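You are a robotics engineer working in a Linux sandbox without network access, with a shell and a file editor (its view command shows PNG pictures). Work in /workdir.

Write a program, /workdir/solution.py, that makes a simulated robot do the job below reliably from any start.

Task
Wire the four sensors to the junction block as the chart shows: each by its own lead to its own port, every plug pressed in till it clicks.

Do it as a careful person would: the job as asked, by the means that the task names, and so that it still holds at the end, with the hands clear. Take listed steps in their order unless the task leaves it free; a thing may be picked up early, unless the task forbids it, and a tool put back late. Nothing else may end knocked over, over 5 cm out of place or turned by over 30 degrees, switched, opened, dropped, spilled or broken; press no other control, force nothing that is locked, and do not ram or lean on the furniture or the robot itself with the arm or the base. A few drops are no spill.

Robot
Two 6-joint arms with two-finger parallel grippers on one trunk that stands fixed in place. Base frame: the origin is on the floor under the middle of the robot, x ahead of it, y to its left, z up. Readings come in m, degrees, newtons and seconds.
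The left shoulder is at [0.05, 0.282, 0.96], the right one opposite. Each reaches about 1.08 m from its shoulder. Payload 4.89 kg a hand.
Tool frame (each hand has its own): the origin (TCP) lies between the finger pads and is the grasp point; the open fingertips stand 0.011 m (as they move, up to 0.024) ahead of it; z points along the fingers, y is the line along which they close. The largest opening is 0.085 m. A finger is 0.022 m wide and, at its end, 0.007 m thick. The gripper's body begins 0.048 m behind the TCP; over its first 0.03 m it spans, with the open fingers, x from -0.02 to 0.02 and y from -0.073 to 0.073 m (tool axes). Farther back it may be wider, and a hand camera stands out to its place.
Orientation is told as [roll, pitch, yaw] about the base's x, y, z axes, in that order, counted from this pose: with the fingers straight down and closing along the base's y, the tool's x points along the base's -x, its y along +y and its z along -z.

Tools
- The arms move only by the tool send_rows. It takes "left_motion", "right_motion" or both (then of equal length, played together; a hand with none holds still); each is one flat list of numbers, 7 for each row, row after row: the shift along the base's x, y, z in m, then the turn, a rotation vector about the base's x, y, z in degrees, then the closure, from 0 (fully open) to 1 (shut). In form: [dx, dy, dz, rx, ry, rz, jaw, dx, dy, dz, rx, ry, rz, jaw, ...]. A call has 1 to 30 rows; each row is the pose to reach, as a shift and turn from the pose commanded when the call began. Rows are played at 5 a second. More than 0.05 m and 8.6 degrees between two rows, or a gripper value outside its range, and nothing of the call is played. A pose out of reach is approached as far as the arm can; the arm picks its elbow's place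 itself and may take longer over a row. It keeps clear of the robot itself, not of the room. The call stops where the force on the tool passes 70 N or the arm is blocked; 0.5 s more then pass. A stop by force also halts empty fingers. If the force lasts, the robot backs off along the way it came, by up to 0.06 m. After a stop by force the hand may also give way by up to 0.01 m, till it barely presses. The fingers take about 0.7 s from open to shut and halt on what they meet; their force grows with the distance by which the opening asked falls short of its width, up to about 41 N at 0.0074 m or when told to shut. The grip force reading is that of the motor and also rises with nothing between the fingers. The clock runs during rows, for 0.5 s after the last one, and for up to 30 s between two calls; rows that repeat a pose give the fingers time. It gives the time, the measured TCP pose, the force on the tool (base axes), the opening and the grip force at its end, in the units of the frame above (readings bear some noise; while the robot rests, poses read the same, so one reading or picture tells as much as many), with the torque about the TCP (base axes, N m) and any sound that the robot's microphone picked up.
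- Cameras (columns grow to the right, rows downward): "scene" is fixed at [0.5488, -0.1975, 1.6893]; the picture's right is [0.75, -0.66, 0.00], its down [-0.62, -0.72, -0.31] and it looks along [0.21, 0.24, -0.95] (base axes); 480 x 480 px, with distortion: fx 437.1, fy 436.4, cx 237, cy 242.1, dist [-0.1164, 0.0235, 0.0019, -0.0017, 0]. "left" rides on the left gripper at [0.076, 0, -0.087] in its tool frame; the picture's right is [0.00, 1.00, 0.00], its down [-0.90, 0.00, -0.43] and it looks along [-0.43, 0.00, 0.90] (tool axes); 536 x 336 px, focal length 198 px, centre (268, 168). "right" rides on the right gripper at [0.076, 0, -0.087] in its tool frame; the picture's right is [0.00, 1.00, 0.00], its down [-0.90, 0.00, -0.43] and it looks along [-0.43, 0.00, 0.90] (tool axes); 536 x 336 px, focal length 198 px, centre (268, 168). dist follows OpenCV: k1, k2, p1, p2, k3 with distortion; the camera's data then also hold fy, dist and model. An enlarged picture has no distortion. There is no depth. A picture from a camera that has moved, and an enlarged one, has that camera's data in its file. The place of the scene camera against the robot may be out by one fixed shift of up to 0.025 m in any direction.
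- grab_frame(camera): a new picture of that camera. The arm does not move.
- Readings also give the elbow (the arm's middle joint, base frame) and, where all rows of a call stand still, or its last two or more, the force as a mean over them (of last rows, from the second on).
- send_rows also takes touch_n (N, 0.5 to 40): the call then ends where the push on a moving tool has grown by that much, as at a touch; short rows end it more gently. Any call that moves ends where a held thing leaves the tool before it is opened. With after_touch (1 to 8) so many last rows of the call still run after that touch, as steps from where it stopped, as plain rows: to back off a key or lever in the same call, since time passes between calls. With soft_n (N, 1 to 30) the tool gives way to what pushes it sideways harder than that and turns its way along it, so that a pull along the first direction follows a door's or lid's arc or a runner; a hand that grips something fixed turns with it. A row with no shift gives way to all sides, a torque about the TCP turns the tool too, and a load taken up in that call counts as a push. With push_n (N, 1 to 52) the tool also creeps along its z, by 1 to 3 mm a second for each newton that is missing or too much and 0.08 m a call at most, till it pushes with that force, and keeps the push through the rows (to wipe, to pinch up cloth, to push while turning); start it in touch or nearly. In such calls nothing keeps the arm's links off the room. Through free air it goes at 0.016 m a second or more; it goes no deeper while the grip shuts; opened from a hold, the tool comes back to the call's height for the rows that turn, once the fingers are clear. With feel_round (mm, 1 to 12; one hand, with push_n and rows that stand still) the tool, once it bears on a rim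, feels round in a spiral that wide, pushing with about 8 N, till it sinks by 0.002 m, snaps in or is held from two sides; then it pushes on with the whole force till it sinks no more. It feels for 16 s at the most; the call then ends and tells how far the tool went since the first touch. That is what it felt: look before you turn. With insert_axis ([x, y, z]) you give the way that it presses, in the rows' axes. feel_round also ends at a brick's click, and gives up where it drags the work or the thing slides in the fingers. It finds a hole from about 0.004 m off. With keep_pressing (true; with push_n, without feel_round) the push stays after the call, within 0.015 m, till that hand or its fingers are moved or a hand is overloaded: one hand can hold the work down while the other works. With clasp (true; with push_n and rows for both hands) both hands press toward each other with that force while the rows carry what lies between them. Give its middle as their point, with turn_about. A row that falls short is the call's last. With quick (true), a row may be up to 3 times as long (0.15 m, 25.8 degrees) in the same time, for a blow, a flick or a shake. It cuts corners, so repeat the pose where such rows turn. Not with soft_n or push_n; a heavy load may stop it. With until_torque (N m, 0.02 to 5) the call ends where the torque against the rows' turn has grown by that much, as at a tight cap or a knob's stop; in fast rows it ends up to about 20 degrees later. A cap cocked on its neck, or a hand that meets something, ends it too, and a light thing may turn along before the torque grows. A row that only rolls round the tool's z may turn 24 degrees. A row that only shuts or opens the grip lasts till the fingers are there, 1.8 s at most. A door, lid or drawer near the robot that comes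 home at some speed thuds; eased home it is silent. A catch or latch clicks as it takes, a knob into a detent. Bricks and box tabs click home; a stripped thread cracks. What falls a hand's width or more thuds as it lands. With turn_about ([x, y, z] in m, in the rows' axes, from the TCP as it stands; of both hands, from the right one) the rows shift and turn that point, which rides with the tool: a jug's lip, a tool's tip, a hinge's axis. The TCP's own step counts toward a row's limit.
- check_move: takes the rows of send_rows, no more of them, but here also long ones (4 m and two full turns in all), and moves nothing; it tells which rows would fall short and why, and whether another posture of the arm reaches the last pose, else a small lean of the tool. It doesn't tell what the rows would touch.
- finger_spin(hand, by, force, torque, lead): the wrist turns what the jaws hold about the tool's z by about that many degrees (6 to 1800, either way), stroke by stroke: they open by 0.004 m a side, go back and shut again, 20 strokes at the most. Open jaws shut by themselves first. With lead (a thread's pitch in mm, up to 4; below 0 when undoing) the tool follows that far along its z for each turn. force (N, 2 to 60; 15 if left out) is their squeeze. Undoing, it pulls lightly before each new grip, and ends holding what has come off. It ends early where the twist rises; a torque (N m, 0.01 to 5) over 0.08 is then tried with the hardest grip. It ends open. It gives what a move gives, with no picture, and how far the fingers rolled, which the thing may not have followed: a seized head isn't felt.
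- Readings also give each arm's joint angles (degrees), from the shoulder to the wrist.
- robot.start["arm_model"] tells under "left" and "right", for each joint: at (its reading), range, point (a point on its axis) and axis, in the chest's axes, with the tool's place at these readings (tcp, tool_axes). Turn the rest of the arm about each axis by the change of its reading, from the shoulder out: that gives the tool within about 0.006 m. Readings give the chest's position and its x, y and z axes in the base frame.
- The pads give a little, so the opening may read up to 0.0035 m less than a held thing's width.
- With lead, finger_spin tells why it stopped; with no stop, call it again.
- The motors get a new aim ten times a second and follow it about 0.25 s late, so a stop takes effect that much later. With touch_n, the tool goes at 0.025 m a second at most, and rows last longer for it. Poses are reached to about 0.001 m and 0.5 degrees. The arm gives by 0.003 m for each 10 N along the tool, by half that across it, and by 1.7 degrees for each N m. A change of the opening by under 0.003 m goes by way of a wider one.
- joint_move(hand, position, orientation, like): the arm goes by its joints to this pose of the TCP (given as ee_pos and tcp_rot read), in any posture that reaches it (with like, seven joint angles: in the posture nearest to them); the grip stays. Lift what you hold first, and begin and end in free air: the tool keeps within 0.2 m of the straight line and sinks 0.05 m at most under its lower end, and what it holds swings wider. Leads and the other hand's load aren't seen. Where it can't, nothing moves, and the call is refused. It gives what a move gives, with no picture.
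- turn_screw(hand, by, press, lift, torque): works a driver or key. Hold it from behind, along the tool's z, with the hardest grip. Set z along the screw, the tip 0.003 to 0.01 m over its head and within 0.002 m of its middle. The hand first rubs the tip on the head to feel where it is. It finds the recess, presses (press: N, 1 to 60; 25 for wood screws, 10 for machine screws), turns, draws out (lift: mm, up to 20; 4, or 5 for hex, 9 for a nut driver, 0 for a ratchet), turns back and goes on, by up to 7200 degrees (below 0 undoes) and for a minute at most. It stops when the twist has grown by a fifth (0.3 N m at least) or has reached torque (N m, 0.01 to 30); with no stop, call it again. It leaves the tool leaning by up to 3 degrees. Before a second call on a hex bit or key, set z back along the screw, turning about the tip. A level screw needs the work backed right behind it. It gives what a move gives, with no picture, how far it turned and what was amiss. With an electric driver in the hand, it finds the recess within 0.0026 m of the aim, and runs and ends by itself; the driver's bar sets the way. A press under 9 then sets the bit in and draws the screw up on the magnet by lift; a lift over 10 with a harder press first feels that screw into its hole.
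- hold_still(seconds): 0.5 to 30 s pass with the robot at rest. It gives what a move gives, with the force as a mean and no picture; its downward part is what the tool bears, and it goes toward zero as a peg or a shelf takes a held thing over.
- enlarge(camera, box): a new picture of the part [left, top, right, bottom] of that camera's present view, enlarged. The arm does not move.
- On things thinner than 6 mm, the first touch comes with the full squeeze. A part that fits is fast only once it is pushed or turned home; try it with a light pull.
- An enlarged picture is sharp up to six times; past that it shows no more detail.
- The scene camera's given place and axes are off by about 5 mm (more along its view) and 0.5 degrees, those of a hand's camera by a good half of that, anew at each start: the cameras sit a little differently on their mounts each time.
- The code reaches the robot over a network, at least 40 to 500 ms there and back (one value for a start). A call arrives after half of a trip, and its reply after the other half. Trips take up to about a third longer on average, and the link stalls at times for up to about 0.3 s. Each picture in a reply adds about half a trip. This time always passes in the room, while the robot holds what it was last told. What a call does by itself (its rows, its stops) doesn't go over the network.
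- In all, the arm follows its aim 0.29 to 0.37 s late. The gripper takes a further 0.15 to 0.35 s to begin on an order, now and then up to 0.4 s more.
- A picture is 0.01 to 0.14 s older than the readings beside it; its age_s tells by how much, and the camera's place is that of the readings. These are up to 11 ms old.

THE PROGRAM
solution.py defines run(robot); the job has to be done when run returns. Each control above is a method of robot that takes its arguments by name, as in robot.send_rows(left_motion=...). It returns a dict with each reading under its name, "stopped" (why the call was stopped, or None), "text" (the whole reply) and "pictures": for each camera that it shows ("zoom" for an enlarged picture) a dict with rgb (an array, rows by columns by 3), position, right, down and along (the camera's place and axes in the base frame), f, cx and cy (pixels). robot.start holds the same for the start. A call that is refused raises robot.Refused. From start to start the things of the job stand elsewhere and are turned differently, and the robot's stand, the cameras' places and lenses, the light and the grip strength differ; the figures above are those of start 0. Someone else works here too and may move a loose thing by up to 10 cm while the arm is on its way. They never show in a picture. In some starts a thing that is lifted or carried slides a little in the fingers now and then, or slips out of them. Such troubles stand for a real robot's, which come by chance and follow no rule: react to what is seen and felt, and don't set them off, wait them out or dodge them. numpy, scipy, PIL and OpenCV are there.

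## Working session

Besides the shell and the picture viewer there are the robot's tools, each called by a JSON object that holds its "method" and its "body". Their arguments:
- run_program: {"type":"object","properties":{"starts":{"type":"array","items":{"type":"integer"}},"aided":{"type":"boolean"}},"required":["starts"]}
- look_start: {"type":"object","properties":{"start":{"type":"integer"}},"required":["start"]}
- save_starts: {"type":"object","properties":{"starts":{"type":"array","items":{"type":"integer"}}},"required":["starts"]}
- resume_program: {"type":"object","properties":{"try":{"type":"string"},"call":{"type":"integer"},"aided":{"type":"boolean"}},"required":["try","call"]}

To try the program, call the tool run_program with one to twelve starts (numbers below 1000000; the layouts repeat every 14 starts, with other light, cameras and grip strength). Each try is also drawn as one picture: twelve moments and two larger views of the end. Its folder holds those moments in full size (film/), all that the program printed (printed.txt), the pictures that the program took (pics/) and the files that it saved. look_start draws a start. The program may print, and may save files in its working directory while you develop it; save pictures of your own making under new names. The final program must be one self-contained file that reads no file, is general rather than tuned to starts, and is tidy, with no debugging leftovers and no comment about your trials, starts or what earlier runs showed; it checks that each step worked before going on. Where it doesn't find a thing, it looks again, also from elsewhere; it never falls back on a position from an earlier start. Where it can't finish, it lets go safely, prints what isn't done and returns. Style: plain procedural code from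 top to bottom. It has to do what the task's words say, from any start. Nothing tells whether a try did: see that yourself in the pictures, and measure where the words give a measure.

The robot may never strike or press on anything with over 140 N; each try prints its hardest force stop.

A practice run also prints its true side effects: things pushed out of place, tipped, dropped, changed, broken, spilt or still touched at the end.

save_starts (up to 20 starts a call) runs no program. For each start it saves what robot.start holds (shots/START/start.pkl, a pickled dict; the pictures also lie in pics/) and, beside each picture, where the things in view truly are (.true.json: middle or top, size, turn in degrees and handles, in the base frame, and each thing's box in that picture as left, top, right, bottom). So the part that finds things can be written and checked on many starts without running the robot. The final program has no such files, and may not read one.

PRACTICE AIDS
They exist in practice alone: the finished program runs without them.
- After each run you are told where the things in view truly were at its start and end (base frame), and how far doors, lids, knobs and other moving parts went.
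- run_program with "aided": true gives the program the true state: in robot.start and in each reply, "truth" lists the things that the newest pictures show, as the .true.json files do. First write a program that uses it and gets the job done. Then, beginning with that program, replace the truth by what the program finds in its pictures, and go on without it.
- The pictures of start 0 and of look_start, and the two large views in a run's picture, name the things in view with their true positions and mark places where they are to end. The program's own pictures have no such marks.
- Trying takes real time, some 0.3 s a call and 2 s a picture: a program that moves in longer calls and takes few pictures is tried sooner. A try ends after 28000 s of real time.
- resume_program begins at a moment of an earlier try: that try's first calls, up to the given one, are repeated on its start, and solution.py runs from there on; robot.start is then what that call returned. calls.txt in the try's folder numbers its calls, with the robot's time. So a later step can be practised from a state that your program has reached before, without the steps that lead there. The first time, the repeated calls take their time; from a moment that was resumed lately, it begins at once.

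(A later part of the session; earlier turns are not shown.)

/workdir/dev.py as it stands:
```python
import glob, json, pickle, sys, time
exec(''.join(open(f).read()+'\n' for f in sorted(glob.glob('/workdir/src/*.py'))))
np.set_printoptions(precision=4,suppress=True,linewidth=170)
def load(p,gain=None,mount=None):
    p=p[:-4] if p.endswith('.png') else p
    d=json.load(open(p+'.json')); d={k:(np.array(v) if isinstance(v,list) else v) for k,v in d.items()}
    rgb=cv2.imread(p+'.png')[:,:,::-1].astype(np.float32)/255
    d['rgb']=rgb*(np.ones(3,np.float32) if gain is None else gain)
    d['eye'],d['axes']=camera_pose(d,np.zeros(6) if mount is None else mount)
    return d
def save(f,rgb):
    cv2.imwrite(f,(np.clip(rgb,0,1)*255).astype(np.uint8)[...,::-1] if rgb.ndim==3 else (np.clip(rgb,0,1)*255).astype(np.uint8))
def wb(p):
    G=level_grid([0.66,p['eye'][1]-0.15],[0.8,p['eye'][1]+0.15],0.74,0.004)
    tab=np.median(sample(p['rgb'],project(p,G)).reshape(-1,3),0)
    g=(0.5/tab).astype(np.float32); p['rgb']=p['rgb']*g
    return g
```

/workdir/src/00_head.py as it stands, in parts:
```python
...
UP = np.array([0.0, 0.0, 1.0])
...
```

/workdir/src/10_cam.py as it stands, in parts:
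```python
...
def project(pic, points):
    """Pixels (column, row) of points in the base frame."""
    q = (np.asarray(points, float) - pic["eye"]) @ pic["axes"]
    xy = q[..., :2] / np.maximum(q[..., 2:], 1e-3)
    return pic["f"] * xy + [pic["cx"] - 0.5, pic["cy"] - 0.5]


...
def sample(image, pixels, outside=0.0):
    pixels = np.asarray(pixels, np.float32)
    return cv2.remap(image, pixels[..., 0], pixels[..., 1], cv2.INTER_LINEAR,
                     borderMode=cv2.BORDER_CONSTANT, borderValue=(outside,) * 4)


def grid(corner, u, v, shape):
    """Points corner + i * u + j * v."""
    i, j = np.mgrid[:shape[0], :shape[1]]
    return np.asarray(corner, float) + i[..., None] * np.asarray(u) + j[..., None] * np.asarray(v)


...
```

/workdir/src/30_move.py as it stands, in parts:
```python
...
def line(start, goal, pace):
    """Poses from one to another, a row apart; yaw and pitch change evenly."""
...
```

View /workdir/v/a.png

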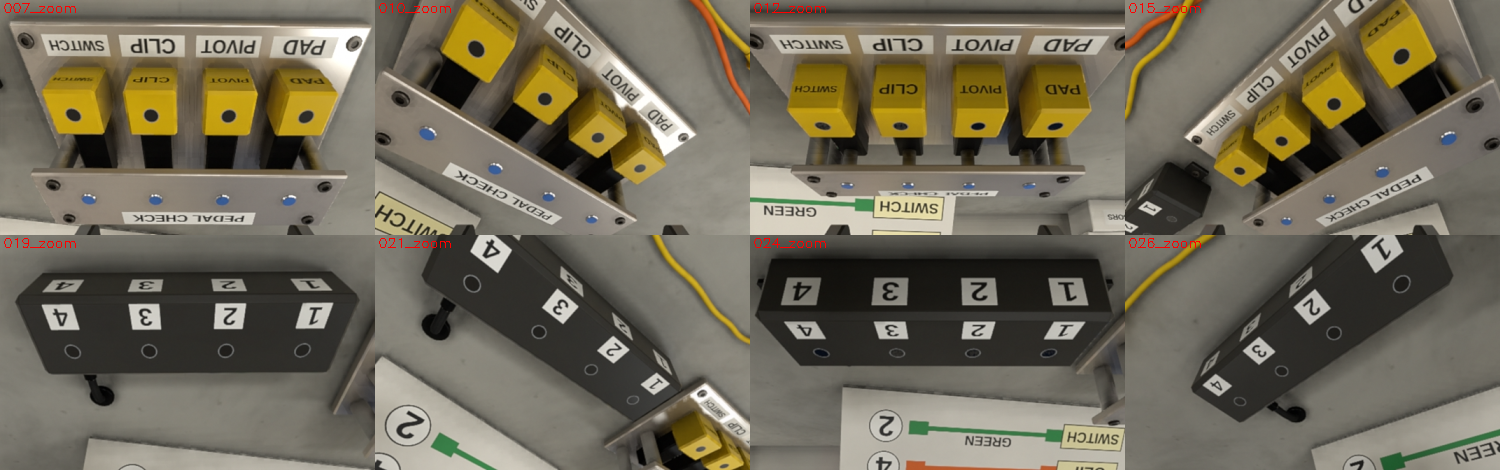

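View /workdir/v/b.png

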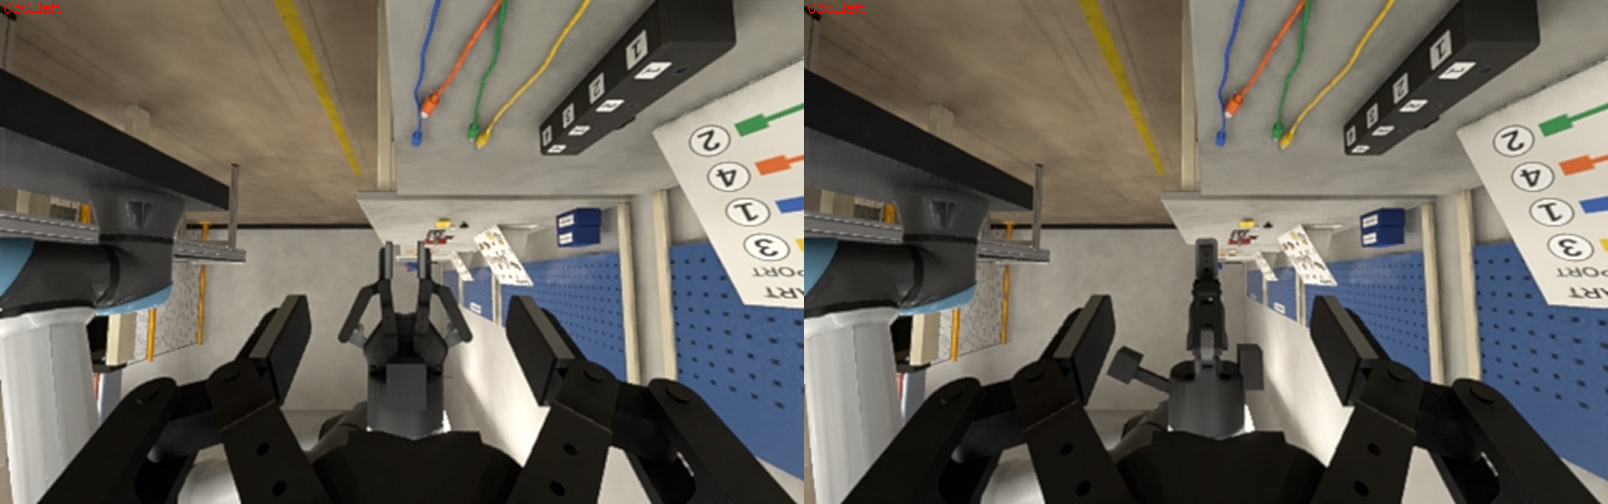

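```bash
cd /workdir; cat > t2.py <<'EOF'
from dev import *
J=pickle.load(open('runs/009_start0/job.pkl','rb'))
outs=[]
for n,tcp in (('030',[0.6013,-0.1215,0.9505]),('033',[0.5985,-0.1206,0.9491])):
    p=load(f'runs/009_start0/pics/{n}_left',None,J['mount']['left'])
    G=grid(np.array(tcp)+[-0.12,0,0.17],[0,0,-0.0004],[0.0004,0,0],(520,600))
    im=np.ascontiguousarray(sample(p['rgb'],project(p,G))**0.6)
    for k in range(-12,13,2):
        cv2.line(im,(300+k*25,0),(300+k*25,520),(1,0,0) if k==0 else (0.2,0.7,0.2),1); cv2.putText(im,str(k*10),(300+k*25+2,515),0,0.4,(1,1,0),1)
    for k in range(-2,18,2):
        cv2.line(im,(0,425-k*25),(600,425-k*25),(1,0,0) if k==0 else (0.2,0.7,0.2),1); cv2.putText(im,str(-k*10),(2,425-k*25-2),0,0.4,(1,1,0),1)
    outs.append(im)
save('v/a.png',np.hstack(outs))
EOF
python3 t2.py
```

```text
(no output)
```

View /workdir/v/a.png

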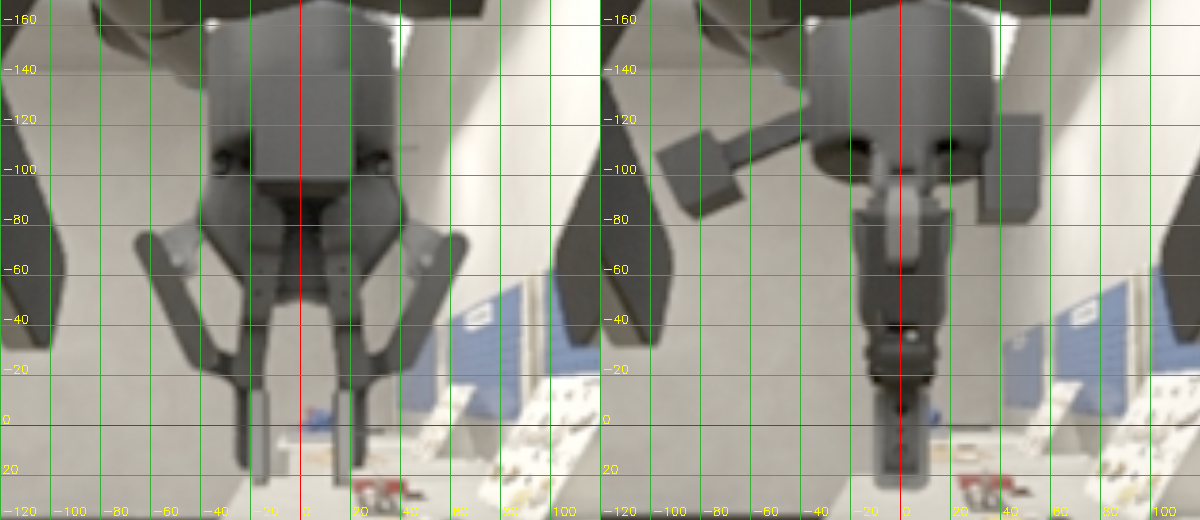

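```bash
cd /workdir; cat > t3.py <<'EOF'
from dev import *
J=pickle.load(open('runs/009_start0/job.pkl','rb'))
outs=[]
for f,h,c,a in (('003_start0/pics/008_zoom','left',[0.629,0.247,0.7475],[0,1,0]),('003_start0/pics/012_zoom','left',[0.629,0.247,0.7475],[0,1,0]),('006_start0/pics/055_zoom','right',[0.618,-0.207,0.7475],[-0.5,-0.866,0])):
    p=load('runs/'+f,J['gain'][h],J['mount'][h]); a=np.array(a,float); b=np.cross(UP,a)
    G=grid(np.array(c)-0.016*b-0.04*a,b*0.0001,a*0.0001,(320,760))
    im=np.ascontiguousarray(sample(p['rgb'],project(p,G)))
    print(p['eye']-c)
    for k in range(-35,36,5):
        cv2.line(im,(400+k*10,0),(400+k*10,40),(1,0,0),1); cv2.line(im,(400+k*10,280),(400+k*10,320),(1,0,0),1); cv2.putText(im,str(k),(400+k*10+2,15),0,0.4,(1,1,0),1)
    for k in range(-10,11,5):
        cv2.line(im,(0,160+k*10),(30,160+k*10),(1,0,0),1);cv2.line(im,(730,160+k*10),(760,160+k*10),(1,0,0),1)
    outs.append(im)
save('v/a.png',np.vstack(outs))
EOF
python3 t3.py
```

```text
[-0.0028 -0.0265  0.1588]
[-0.0027 -0.0268  0.1405]
[0.0141 0.0215 0.1626]
```

View /workdir/v/a.png

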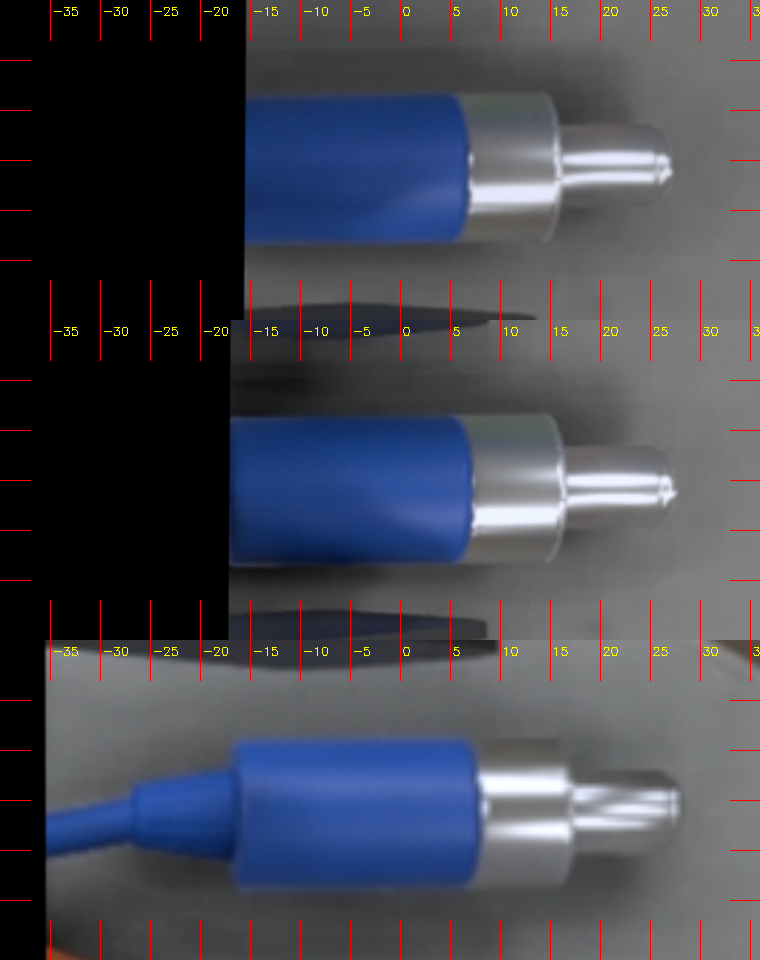

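```bash
cd /workdir && ls && ls src && cat src/00_head.py src/10_cam.py src/20_fix.py
```

```text
base.py
dev.py
e1.py
e2.py
e3.py
e4.py
e5.py
mont.py
pics
runs
shots
solution.py
src
start0
t1.py
t2.py
t3.py
tl.py
v
vis0.py
00_head.py
10_cam.py
20_fix.py
30_move.py
40_survey.py
import cv2
import numpy as np
from scipy import ndimage
from scipy.optimize import least_squares, linear_sum_assignment
from scipy.spatial.transform import Rotation as Rot

HANDS = ("left", "right")
SIDE = {"left": 1, "right": -1}
UP = np.array([0.0, 0.0, 1.0])
HUES = {"yellow": (50, 14), "orange": (19, 15), "green": (138, 40), "blue": (222, 30)}
PITCH = 0.052
LABEL_OFFSET = 0.024
SOCKET_HEIGHTS = (0.74, 0.84)
WORK_LOW, WORK_HIGH = np.array([0.5, -0.75]), np.array([1.1, 0.75])
DOWN_AXES = np.diag([-1.0, 1.0, -1.0])
CAMERA_PLACE = np.array([0.076, 0.0, -0.087])
VIEW_RAY = np.array([-0.206, 0.0, 0.979])
VIEW_BOX = (134, 36, 402, 204)
WIDE_BOX = (108, 0, 428, 200)
# ---------------------------------------------------------------- pictures

def unit(v):
    v = np.asarray(v, float)
    return v / np.linalg.norm(v)


def heading(degrees):
    return np.array([np.cos(np.radians(degrees)), np.sin(np.radians(degrees)), 0.0])


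def camera_pose(pic, mount):
    """Place and axes (right, down, along as columns) of a camera, given its mount's error."""
    axes = np.array([pic["right"], pic["down"], pic["along"]], float).T
    return pic["position"] + axes @ mount[:3], axes @ Rot.from_rotvec(mount[3:]).as_matrix()


def project(pic, points):
    """Pixels (column, row) of points in the base frame."""
    q = (np.asarray(points, float) - pic["eye"]) @ pic["axes"]
    xy = q[..., :2] / np.maximum(q[..., 2:], 1e-3)
    return pic["f"] * xy + [pic["cx"] - 0.5, pic["cy"] - 0.5]


def sight(pic, pixels):
    """Directions in the base frame in which these pixels look."""
    xy = (np.asarray(pixels, float) - [pic["cx"] - 0.5, pic["cy"] - 0.5]) / pic["f"]
    return np.concatenate([xy, np.ones_like(xy[..., :1])], -1) @ pic["axes"].T


def sample(image, pixels, outside=0.0):
    pixels = np.asarray(pixels, np.float32)
    return cv2.remap(image, pixels[..., 0], pixels[..., 1], cv2.INTER_LINEAR,
                     borderMode=cv2.BORDER_CONSTANT, borderValue=(outside,) * 4)


def grid(corner, u, v, shape):
    """Points corner + i * u + j * v."""
    i, j = np.mgrid[:shape[0], :shape[1]]
    return np.asarray(corner, float) + i[..., None] * np.asarray(u) + j[..., None] * np.asarray(v)


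def level_grid(low, high, z, step):
    shape = np.ceil((np.asarray(high[:2]) - low[:2]) / step).astype(int)
    return grid([low[0], low[1], z], [step, 0, 0], [0, step, 0], shape)


def tint(rgb, colour):
    """How clearly each pixel has the colour of that lead, from 0 to 1."""
    hsv = cv2.cvtColor(rgb, cv2.COLOR_RGB2HSV)
    hue, width = HUES[colour]
    off = np.abs((hsv[..., 0] - hue + 180) % 360 - 180)
    return (np.clip((width - off) / 4 + 0.5, 0, 1) * np.clip((hsv[..., 1] - 0.3) / 0.3, 0, 1)
            * np.clip((hsv[..., 2] - 0.03) / 0.05, 0, 1))


def peak(score):
    """Highest value of a 2-D array and its place, to a fraction of a cell."""
    i, j = np.unravel_index(np.argmax(score), score.shape)
    place = np.array([i, j], float)
    for k, line in enumerate((score[:, j], score[i])):
        n = int(place[k])
        if 0 < n < len(line) - 1:
            a, b, c = line[n - 1:n + 2]
            place[k] += 0.5 * (a - c) / min(a - 2 * b + c, -1e-9)
    return float(score[i, j]), place


def contrast(*parts):
    """Filter that adds up the weighted means over some regions."""
    return sum(weight * region / region.sum() for weight, region in parts).astype(np.float32)


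def correlate(image, kernel):
    return cv2.filter2D(image, -1, kernel, borderType=cv2.BORDER_CONSTANT)
# ---------------------------------------------------------------- sensors and junction block
# A fixture is {"middle", "yaw"}: the middle of its four sockets and the direction of its back.

def sockets(fixture):
    """The four sockets of a fixture, from left to right."""
    return fixture["middle"] + np.outer([1.5, 0.5, -0.5, -1.5], PITCH * heading(fixture["yaw"] + 90))


def spot_fixture(kind, pic):
    """Rough place of a fixture in one picture, with the score of the match.

    The sensors show as a row of four yellow squares, the block as four white labels on black.
    """
    step, best = 0.002, (0.0, None)
    back, across = np.mgrid[-16:17, -16:17] * step
    r = np.hypot(back, across)
    if kind == "sensors":
        feature, offset = tint(pic["rgb"], "yellow"), 0.0
        gaps = (np.abs(across) > 0.021) & (back > 0.005) & (back < 0.016)
        behind = (np.abs(across) < 0.014) & (back > 0.019) & (back < 0.027)
        kernel = contrast((1.1, (r > 0.006) & (r < 0.016)), (-0.5, gaps), (-0.8, behind))
    else:
        feature, offset = np.clip((pic["rgb"].min(-1) - 0.2) / 0.25, 0, 1), LABEL_OFFSET
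        kernel = contrast((1.2, r < 0.009), (-2.5, (r > 0.014) & (r < 0.03) & (back > 0.004)))
    for z in np.arange(*SOCKET_HEIGHTS, 0.012):
        points = level_grid(WORK_LOW, WORK_HIGH, z, step)
        one = np.maximum(correlate(sample(feature, project(pic, points), outside=0.5), kernel), 0)
        for yaw in range(-30, 31, 2):
            marks = sockets({"middle": -offset * heading(yaw), "yaw": yaw})
            shifts = np.round(marks[:, :2] / step).astype(int)
            score, place = peak(sum(np.roll(one, -shift, (0, 1)) for shift in shifts) / 4)
            if score > best[0]:
                best = score, {"middle": points[0, 0] + [*(place * step), 0], "yaw": float(yaw)}
    return best


def see_sockets(kind, fixture, pic, reach):
    """Pixels of the rims of a fixture's sockets in a near picture, as {socket: pixel}."""
    step, n = 0.00025, int((reach + 0.009) / 0.00025)
    r = np.hypot(*np.mgrid[-32:33, -32:33]) * step
    if kind == "sensors":
        feature = tint(pic["rgb"], "yellow")
        kernel = contrast((1, (r > 0.0055) & (r < 0.0068)), (-1, (r > 0.0035) & (r < 0.0052)))
    else:
        feature = np.log(pic["rgb"].mean(-1) + 0.05)
        rim = np.abs(r - 0.0051)
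        kernel = contrast((2, rim < 0.0004), (-2, (rim > 0.0008) & (rim < 0.0016)))
    found = {}
    for k, socket in enumerate(sockets(fixture)):
        corner = socket - [n * step, n * step, 0]
        pixels = project(pic, grid(corner, [step, 0, 0], [0, step, 0], (2 * n + 1, 2 * n + 1)))
        if pixels.min() < 0 or np.any(pixels.max((0, 1)) > np.array(feature.shape[::-1]) - 1):
            continue
        score, place = peak(correlate(sample(feature, pixels), kernel)[32:-32, 32:-32])
        if score > (0.5 if kind == "sensors" else 0.15):
            found[k] = project(pic, corner + [*((place + 32) * step), 0])
    return found


def adjust(fixture, views, mount):
    """Fit a fixture's place and the error of the camera's mount to the rims seen in several views."""
    def misses(x):
        points = sockets({"middle": x[:3], "yaw": x[3]})
        rows = []
        for pic, found in views:
            eye, axes = camera_pose(pic, x[4:])
            pixels = project(dict(pic, eye=eye, axes=axes), points)
            rows += [(pixels[k] - pixel) / 0.4 for k, pixel in found.items()]
        return np.concatenate(rows + [x[4:7] / 0.004, x[7:] / 0.008])

    fit = least_squares(misses, [*fixture["middle"], fixture["yaw"], *mount], loss="soft_l1",
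                        x_scale=[0.001] * 3 + [0.3] + [0.001] * 3 + [0.003] * 3)
    pixel_error = 0.4 * np.median(np.abs(fit.fun[:-6]))
    return {"middle": fit.x[:3], "yaw": fit.x[3]}, fit.x[4:], pixel_error
```

```bash
cd /workdir && cat src/30_move.py src/40_survey.py e5.py dev.py mont.py
```

```text
# ---------------------------------------------------------------- moving and looking

def attitude(yaw, pitch, roll=0.0):
    """Tool axes (as columns) for angles as the robot reads them."""
    return Rot.from_euler("xyz", [roll, pitch, yaw], degrees=True).as_matrix() @ DOWN_AXES


def angles(axes):
    return Rot.from_matrix(axes @ DOWN_AXES).as_euler("xyz", degrees=True)[::-1]


def tool_pose(job, hand):
    reading = job["reading"]
    return np.array(reading[hand + "_ee_pos"]), attitude(*reading[hand + "_tcp_rot"][::-1])


def line(start, goal, pace):
    """Poses from one to another, a row apart; yaw and pitch change evenly."""
    a, b = angles(start[1]), angles(goal[1])
    turn = np.linalg.norm(b - a) + 0.5 * abs(b[2] - a[2])
    n = int(max(np.linalg.norm(goal[0] - start[0]) / 0.04, turn / 7.5) / pace) + 1
    return [(start[0] + (goal[0] - start[0]) * k / n, attitude(*(a + (b - a) * k / n)))
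            for k in range(1, n + 1)]


def as_rows(start, poses, opening):
    jaw = float(np.clip(1 - opening / 0.085, 0, 1))
    return [float(x) for p, axes in poses for x in
            [*(p - start[0]), *Rot.from_matrix(axes @ start[1].T).as_rotvec(degrees=True), jaw]]


def send(job, rows, **options):
    reply = job["robot"].send_rows(**{hand + "_motion": rows[hand] for hand in rows}, **options)
    job["reading"] = reply
    return reply


def travel(job, goals, pace=1.0, **options):
    """Take one hand or both through their lists of poses. Tells whether nothing stopped them."""
    starts = {hand: tool_pose(job, hand) for hand in goals}
    paths = {hand: [] for hand in goals}
    for hand, poses in goals.items():
        for start, goal in zip([starts[hand]] + poses, poses):
            paths[hand] += line(start, goal, pace)
    length = max(map(len, paths.values())) + 1
    paths = {hand: path + path[-1:] * (length - len(path)) for hand, path in paths.items()}
    for first in range(0, length, 22):
        rows = {hand: as_rows(starts[hand], path[first:first + 22], job["opening"][hand])
                for hand, path in paths.items()}
        reply = send(job, rows, **options)
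        if reply["stopped"] or "out of reach" in reply["text"]:
            return False
        starts = {hand: path[first:first + 22][-1] for hand, path in paths.items()}
    return True


def shift(job, hand, by, rows=1, rest=0, **options):
    """Shift a hand from where it was last told to be."""
    poses = [(np.asarray(by, float) * min(k, rows) / rows, DOWN_AXES) for k in range(1, rows + rest + 1)]
    return send(job, {hand: as_rows((np.zeros(3), DOWN_AXES), poses, job["opening"][hand])}, **options)


def photo(job, hand, box=None):
    """A hand camera's picture or an enlarged part of it, with grey made neutral and its true pose."""
    if box is None:
        pic = job["robot"].grab_frame(camera=hand)["pictures"][hand]
    else:
        pic = job["robot"].enlarge(camera=hand, box=[int(x) for x in box])["pictures"]["zoom"]
    eye, axes = camera_pose(pic, job["mount"][hand])
    rgb = pic["rgb"].astype(np.float32) / 255 * job["gain"][hand]
    return dict(pic, rgb=rgb, eye=eye, axes=axes)


def viewpoint(target, yaw, pitch, distance):
    """Tool pose that shows a point in the middle of VIEW_BOX from this distance."""
    axes = attitude(yaw, pitch)
    return target - axes @ (CAMERA_PLACE + distance * VIEW_RAY), axes
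# ---------------------------------------------------------------- first look at the bench

def home(hand, y=0.22):
    return np.array([0.66, SIDE[hand] * y, 1.12]), attitude(0, -15)


def balance(job, hand):
    """Set a camera's colour gains so that the bench top is a neutral grey."""
    job["gain"][hand] = np.ones(3, np.float32)
    pic = photo(job, hand, WIDE_BOX)
    pixels = pic["rgb"][130:250].reshape(-1, 3)
    bright = pixels[pixels.min(1) > np.percentile(pixels.min(1), 50)]
    job["gain"][hand] = (0.52 / np.median(bright, 0)).astype(np.float32)
    return dict(pic, rgb=pic["rgb"] * job["gain"][hand])


def measure_fixture(job, hand, kind, fixture):
    """Look at a fixture from several sides: gives its exact place and calibrates the hand's camera."""
    pics = []
    for yaw, pitch, distance in ((0, -20, 0.2), (40, -22, 0.22), (0, -45, 0.2), (-40, -22, 0.22)):
        travel(job, {hand: [viewpoint(fixture["middle"], yaw, pitch, distance)]})
        pics.append(photo(job, hand, VIEW_BOX))
    mount = np.zeros(6)
    for reach in (0.016, 0.004, 0.002):
        views = []
        for pic in pics:
            eye, axes = camera_pose(pic, mount)
            views.append((pic, see_sockets(kind, fixture, dict(pic, eye=eye, axes=axes), reach)))
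        seen = sum(len(found) for _, found in views)
        if seen < 6:
            return None
        fixture, mount, pixel_error = adjust(fixture, views, mount)
    print(kind, seen, pixel_error, fixture, mount)
    job["mount"][hand] = mount
    return fixture


def new_job(robot):
    return {"robot": robot, "reading": robot.start, "opening": {hand: 0.085 for hand in HANDS},
            "mount": {hand: np.zeros(6) for hand in HANDS}, "gain": {}}
np.set_printoptions(precision=4,suppress=True,linewidth=170)
def run(robot):
    job=new_job(robot)
    travel(job,{h:[home(h)] for h in HANDS})
    fx={}
    for h,kind in zip(HANDS,('sensors','block')):
        sc,fx[kind]=spot_fixture(kind,balance(job,h))
    travel(job,{'right':[home('right',0.42)]})
    fx['sensors']=measure_fixture(job,'left','sensors',fx['sensors'])
    travel(job,{'left':[home('left',0.42)]})
    fx['block']=measure_fixture(job,'right','block',fx['block'])
    travel(job,{'right':[home('right',0.3)]})
    import pickle
    pickle.dump({k:v for k,v in job.items() if k not in('robot','reading')}|{'fx':fx},open('job.pkl','wb'))
    if abs(robot.start['left_ee_pos'][0]-0.6455)<0.0003:
        job['opening']['right']=0.025
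        travel(job,{'right':[(np.array([0.6,-0.12,0.95]),attitude(90,0))],'left':[(np.array([0.6,0.06,0.98]),attitude(-90,-60))]})
        photo(job,'left'); print(tool_pose(job,'right'))
        travel(job,{'right':[(np.array([0.6,-0.12,0.95]),attitude(0,0))]})
        photo(job,'left'); print(tool_pose(job,'right'))
import glob, json, pickle, sys, time
exec(''.join(open(f).read()+'\n' for f in sorted(glob.glob('/workdir/src/*.py'))))
np.set_printoptions(precision=4,suppress=True,linewidth=170)
def load(p,gain=None,mount=None):
    p=p[:-4] if p.endswith('.png') else p
    d=json.load(open(p+'.json')); d={k:(np.array(v) if isinstance(v,list) else v) for k,v in d.items()}
    rgb=cv2.imread(p+'.png')[:,:,::-1].astype(np.float32)/255
    d['rgb']=rgb*(np.ones(3,np.float32) if gain is None else gain)
    d['eye'],d['axes']=camera_pose(d,np.zeros(6) if mount is None else mount)
    return d
def save(f,rgb):
    cv2.imwrite(f,(np.clip(rgb,0,1)*255).astype(np.uint8)[...,::-1] if rgb.ndim==3 else (np.clip(rgb,0,1)*255).astype(np.uint8))
def wb(p):
    G=level_grid([0.66,p['eye'][1]-0.15],[0.8,p['eye'][1]+0.15],0.74,0.004)
    tab=np.median(sample(p['rgb'],project(p,G)).reshape(-1,3),0)
    g=(0.5/tab).astype(np.float32); p['rgb']=p['rgb']*g
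    return g
import sys, cv2, numpy as np
out=sys.argv[1]; cols=int(sys.argv[2]); sc=float(sys.argv[3]); fs=sys.argv[4:]
ims=[cv2.imread(f) for f in fs]
ims=[cv2.resize(i,None,fx=sc,fy=sc,interpolation=cv2.INTER_CUBIC if sc>1 else cv2.INTER_AREA) for i in ims]
H=max(i.shape[0] for i in ims); W=max(i.shape[1] for i in ims)
rows=(len(ims)+cols-1)//cols
M=np.zeros((rows*H,cols*W,3),np.uint8)
for k,(i,f) in enumerate(zip(ims,fs)):
    cv2.putText(i,f.split('/')[-1][:-4],(3,12),0,0.45,(0,0,255),1)
    M[k//cols*H:k//cols*H+i.shape[0],k%cols*W:k%cols*W+i.shape[1]]=i
cv2.imwrite(out,M)
```

```bash
cd /workdir && cat vis0.py && cat e3.py && ls runs/008_start0/pics && cat runs/008_start0/pics/002_zoom.json && ls shots/0 shots/0/pics && python3 -c "
import json;d=json.load(open('shots/0/pics/000_scene.true.json'));print(json.dumps(d)[:3000])"
```

```text
HUE={'yellow':47,'orange':17,'green':137,'blue':218}
def project(c,P):
    d=np.asarray(P,float)-c['position']
    z=d@c['along']; z=np.where(z>1e-3,z,1e-3)
    x=(d@c['right'])/z; y=(d@c['down'])/z
    if 'dist' in c:
        k1,k2,p1,p2,k3=c['dist']; r2=np.minimum(x*x+y*y,1.5); g=1+k1*r2+k2*r2**2+k3*r2**3
        x,y=x*g+2*p1*x*y+p2*(r2+2*x*x),y*g+p1*(r2+2*y*y)+2*p2*x*y
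    return np.stack([c['f']*x+c['cx']-.5,c.get('fy',c['f'])*y+c['cy']-.5],-1)
def colour_mask(rgb,name):
    hsv=cv2.cvtColor(rgb.astype(np.float32)/255,cv2.COLOR_RGB2HSV)
    dh=np.abs((hsv[...,0]-HUE[name]+180)%360-180)
    tol={'yellow':13,'orange':13,'green':35,'blue':25}[name]
    return ((dh<tol)&(hsv[...,1]>0.45)&(hsv[...,2]>0.12)).astype(np.float32)
def templates():
    g=np.arange(-30,31); X,Y=np.meshgrid(g,g,indexing='ij'); out=[]
    for a in np.radians(np.arange(0,360,5)):
        s=X*np.cos(a)+Y*np.sin(a); t=np.abs(-X*np.sin(a)+Y*np.cos(a))
        body=(np.abs(s)<=10)&(t<=6.5); tail=(s<-11)&(s>-24)&(t<=2)
        front=(s>13)&(s<24)&(t<8); side=(np.abs(s)<12)&(t>10)&(t<14)|(s<-15)&(s>-22)&(t>6)&(t<11)
        out.append((a,(0.75*body/body.sum()+0.25*tail/tail.sum()-0.5*front/front.sum()-0.6*side/side.sum()).astype(np.float32)))
    return out
def find_plugs(c,name,lo,hi,z=0.7475,thr=0.6):
    xs=np.arange(lo[0],hi[0],0.001); ys=np.arange(lo[1],hi[1],0.001)
    X,Y=np.meshgrid(xs,ys,indexing='ij')
    uv=project(c,np.stack([X,Y,np.full_like(X,z)],-1)).astype(np.float32)
    top=cv2.remap(c['rgb'],uv[...,0],uv[...,1],cv2.INTER_LINEAR)
    m=colour_mask(top,name)
    T=templates()
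    sc=np.array([cv2.filter2D(m,-1,t,borderType=cv2.BORDER_CONSTANT) for a,t in T])
    best=sc.max(0); out=[]
    while best.max()>thr:
        i,j=np.unravel_index(best.argmax(),best.shape); a=T[sc[:,i,j].argmax()][0]
        out.append((float(best[i,j]),np.array([xs[i],ys[j],z]),np.array([np.cos(a),np.sin(a),0])))
        best[max(i-12,0):i+13,max(j-12,0):j+13]=0
    return out
corner=np.array([-0.011,0,0.0235])
def pick(robot,h,name,near):
    s=1 if h=='left' else -1
    go(robot,h,[0.62,0.3*s,1.0],R0,jaw=0)
    r=robot.grab_frame(camera=h)
    ps=find_plugs(r['pictures'][h],name,[0.55,-0.6],[0.82,0.6]); print(ps[:2], [t['centre'] for t in truth(r,name+' plug')])
    ps=[p for p in ps if abs(p[1][1]-near)<0.15]
    _,c,a=ps[0]
    for hh in (0.07,0.03):
        R=frame(a,[0,0,1]); tcp=c-0.002*a+[0,0,-0.0065]-R@corner
        go(robot,h,tcp+[0,0,hh]-a*hh*0.3,R,jaw=jawfor(0.028))
        r=robot.enlarge(camera=h,box=[134,84,402,252])
        ps=find_plugs(r['pictures']['zoom'],name,c[:2]-0.06,c[:2]+0.06,thr=0.4); print(ps[0])
        _,c,a=ps[0]
    R=frame(a,[0,0,1]); tcp=c-0.002*a+[0,0,-0.0065]-R@corner
    go(robot,h,tcp+[0,0,0.012],R)
    rel(robot,h,[0,0,-0.02],n=10,touch_n=3,tag='touch')
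    rel(robot,h,[0,0,0.001],hold=1)
    rel(robot,h,[0,0,0],jaw=1,hold=2,tag='close')
    rel(robot,h,[0,0,0.08],n=4,hold=1,tag='lift')
    robot.enlarge(camera=h,box=[223,150,313,206])
def insert(robot,h,sock,name,az=0):
    n=-np.array([np.cos(np.radians(az)),np.sin(np.radians(az)),0])
    R=frame([0,0,-1],n)
    c=np.array(sock)+[0,0,0.034]
    tcp=c-0.0075*n-R@corner
    go(robot,h,tcp+0.07*n+[0,0,0.07],R)
    go(robot,h,tcp+[0,0,0.04],R)
    go(robot,h,tcp+[0,0,0.008],R)
    go(robot,h,tcp+[0,0,0.006],R)
    robot.grab_frame(camera=h)
    r=rel(robot,h,[0,0,-0.02],n=12,touch_n=4,tag='touch')
    r=rel(robot,h,[0,0,0],hold=4,push_n=25,feel_round=4,insert_axis=[0,0,-1],tag='feel')
    release(robot,h,name)
def release(robot,h,name):
    p,R=pose(h)
    rel(robot,h,[0,0,0],jaw=jawfor(0.028),hold=2)
    d=-R[:,2]; d[2]=0.3
    rel(robot,h,0.1*d,n=8)
    robot.grab_frame(camera=h)
    go(robot,h,[0.55,0.35 if h=='left' else -0.35,1.0],R0,jaw=0)
    r=robot.grab_frame(camera='scene');print([t['centre'] for t in truth(r,name+' plug')])
def run(robot):
    note(robot.hold_still(seconds=0.5))
    go(robot,'right',[0.55,-0.35,1.0],R0,jaw=0)
    for name,ys,yp in [('green',0.059,-0.109),('yellow',0.212,-0.161),('orange',0.110,-0.213)]:
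        print('=====',name)
        pick(robot,'left',name,0.26)
        insert(robot,'left',[0.835,ys,0.788],name)
        pick(robot,'right',name,-0.22)
        insert(robot,'right',[0.834,yp,0.788],name)
    go(robot,'right',[0.6,-0.1,0.9],frame([0,0,-1],[-1,0,0]))
    robot.grab_frame(camera='right')
000_left.json
000_left.png
000_right.json
000_right.png
000_scene.json
000_scene.png
002_zoom.json
002_zoom.png
003_zoom.json
003_zoom.png
004_scene.json
004_scene.png
006_left.json
006_left.png
{"position": [0.5589, 0.2017, 1.193], "right": [-0.0006, 1.0, 0.0005], "down": [0.8137, 0.0002, 0.5814], "along": [0.5814, 0.0008, -0.8137], "f": 331.0, "cx": 268.0, "cy": 281.4, "age_s": 0.032}shots/0:
pics
start.pkl

shots/0/pics:
000_left.json
000_left.png
000_left.true.json
000_right.json
000_right.png
000_right.true.json
000_scene.json
000_scene.png
000_scene.true.json
{"time_s": 0.0, "things": [{"name": "yellow lead", "centre": [0.736, -0.018, 0.744], "corners": [[0.727, -0.252, 0.747], [0.727, -0.252, 0.747], [0.725, 0.217, 0.747], [0.725, 0.217, 0.747]], "top_z": 0.747, "box": [178, 191, 318, 345]}, {"name": "yellow plug", "centre": [0.722, 0.242, 0.747], "size": [0.015, 0.015, 0.054], "yaw": 54.0, "tilt": 90, "foot_top_z": [0.74, 0.755], "box": [161, 176, 179, 193]}, {"name": "yellow plug", "centre": [0.726, -0.277, 0.747], "size": [0.015, 0.015, 0.054], "yaw": 50.0, "tilt": 90, "foot_top_z": [0.74, 0.755], "box": [316, 343, 335, 365]}, {"name": "blue lead", "centre": [0.625, -0.013, 0.743], "corners": [[0.622, -0.248, 0.747], [0.628, 0.222, 0.747], [0.628, 0.222, 0.747], [0.622, -0.248, 0.747]], "top_z": 0.747, "box": [144, 215, 280, 377]}, {"name": "blue plug", "centre": [0.629, 0.247, 0.747], "size": [0.015, 0.015, 0.054], "yaw": 55.0, "tilt": 90, "foot_top_z": [0.74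, 0.755], "box": [129, 198, 145, 217]}, {"name": "blue plug", "centre": [0.622, -0.273, 0.747], "size": [0.015, 0.015, 0.054], "yaw": 35.0, "tilt": 90, "foot_top_z": [0.74, 0.755], "box": [278, 376, 298, 398]}, {"name": "orange lead", "centre": [0.708, 0.07, 0.745], "corners": [[0.64, -0.155, 0.747], [0.745, 0.301, 0.747], [0.745, 0.301, 0.747], [0.64, -0.155, 0.747]], "top_z": 0.75, "box": [162, 161, 256, 336]}, {"name": "orange plug", "centre": [0.745, 0.326, 0.747], "size": [0.015, 0.015, 0.054], "yaw": -1.0, "tilt": 90, "foot_top_z": [0.738, 0.757], "box": [148, 147, 163, 163]}, {"name": "orange plug", "centre": [0.633, -0.179, 0.748], "size": [0.015, 0.015, 0.054], "yaw": -180.0, "tilt": 91, "foot_top_z": [0.739, 0.757], "box": [255, 335, 268, 361]}, {"name": "green lead", "centre": [0.681, 0.011, 0.744], "corners": [[0.702, -0.223, 0.747], [0.702, -0.223, 0.747], [0.69, 0.244, 0.747], [0.69, 0.244, 0.747]], "top_z": 0.747, "box": [158, 192, 300, 342]}, {"name": "green plug", "centre": [0.693, 0.269, 0.747], "size": [0.015, 0.015, 0.054], "yaw": 172.0, "tilt": 90, "foot_top_z": [0.738, 0.757], "box": [146, 175, 160, 193]}, {"name": "green plug", "centre": [0.705, -0.248, 0.747], "size": [0.015, 0.015, 0.054], "yaw": 8.0, "tilt": 90, "foot_top_z": [0.738, 0.757], "box": [297, 340, 320, 360]}]}
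```

```bash
cd /workdir && python3 mont.py v/m.png 2 1.0 runs/008_start0/pics/002_zoom.png runs/008_start0/pics/003_zoom.png runs/008_start5/pics/002_zoom.png runs/008_start5/pics/003_zoom.png && python3 -c "
import cv2;print(cv2.imread('v/m.png').shape)"
```

```text
(672, 1072, 3)
```

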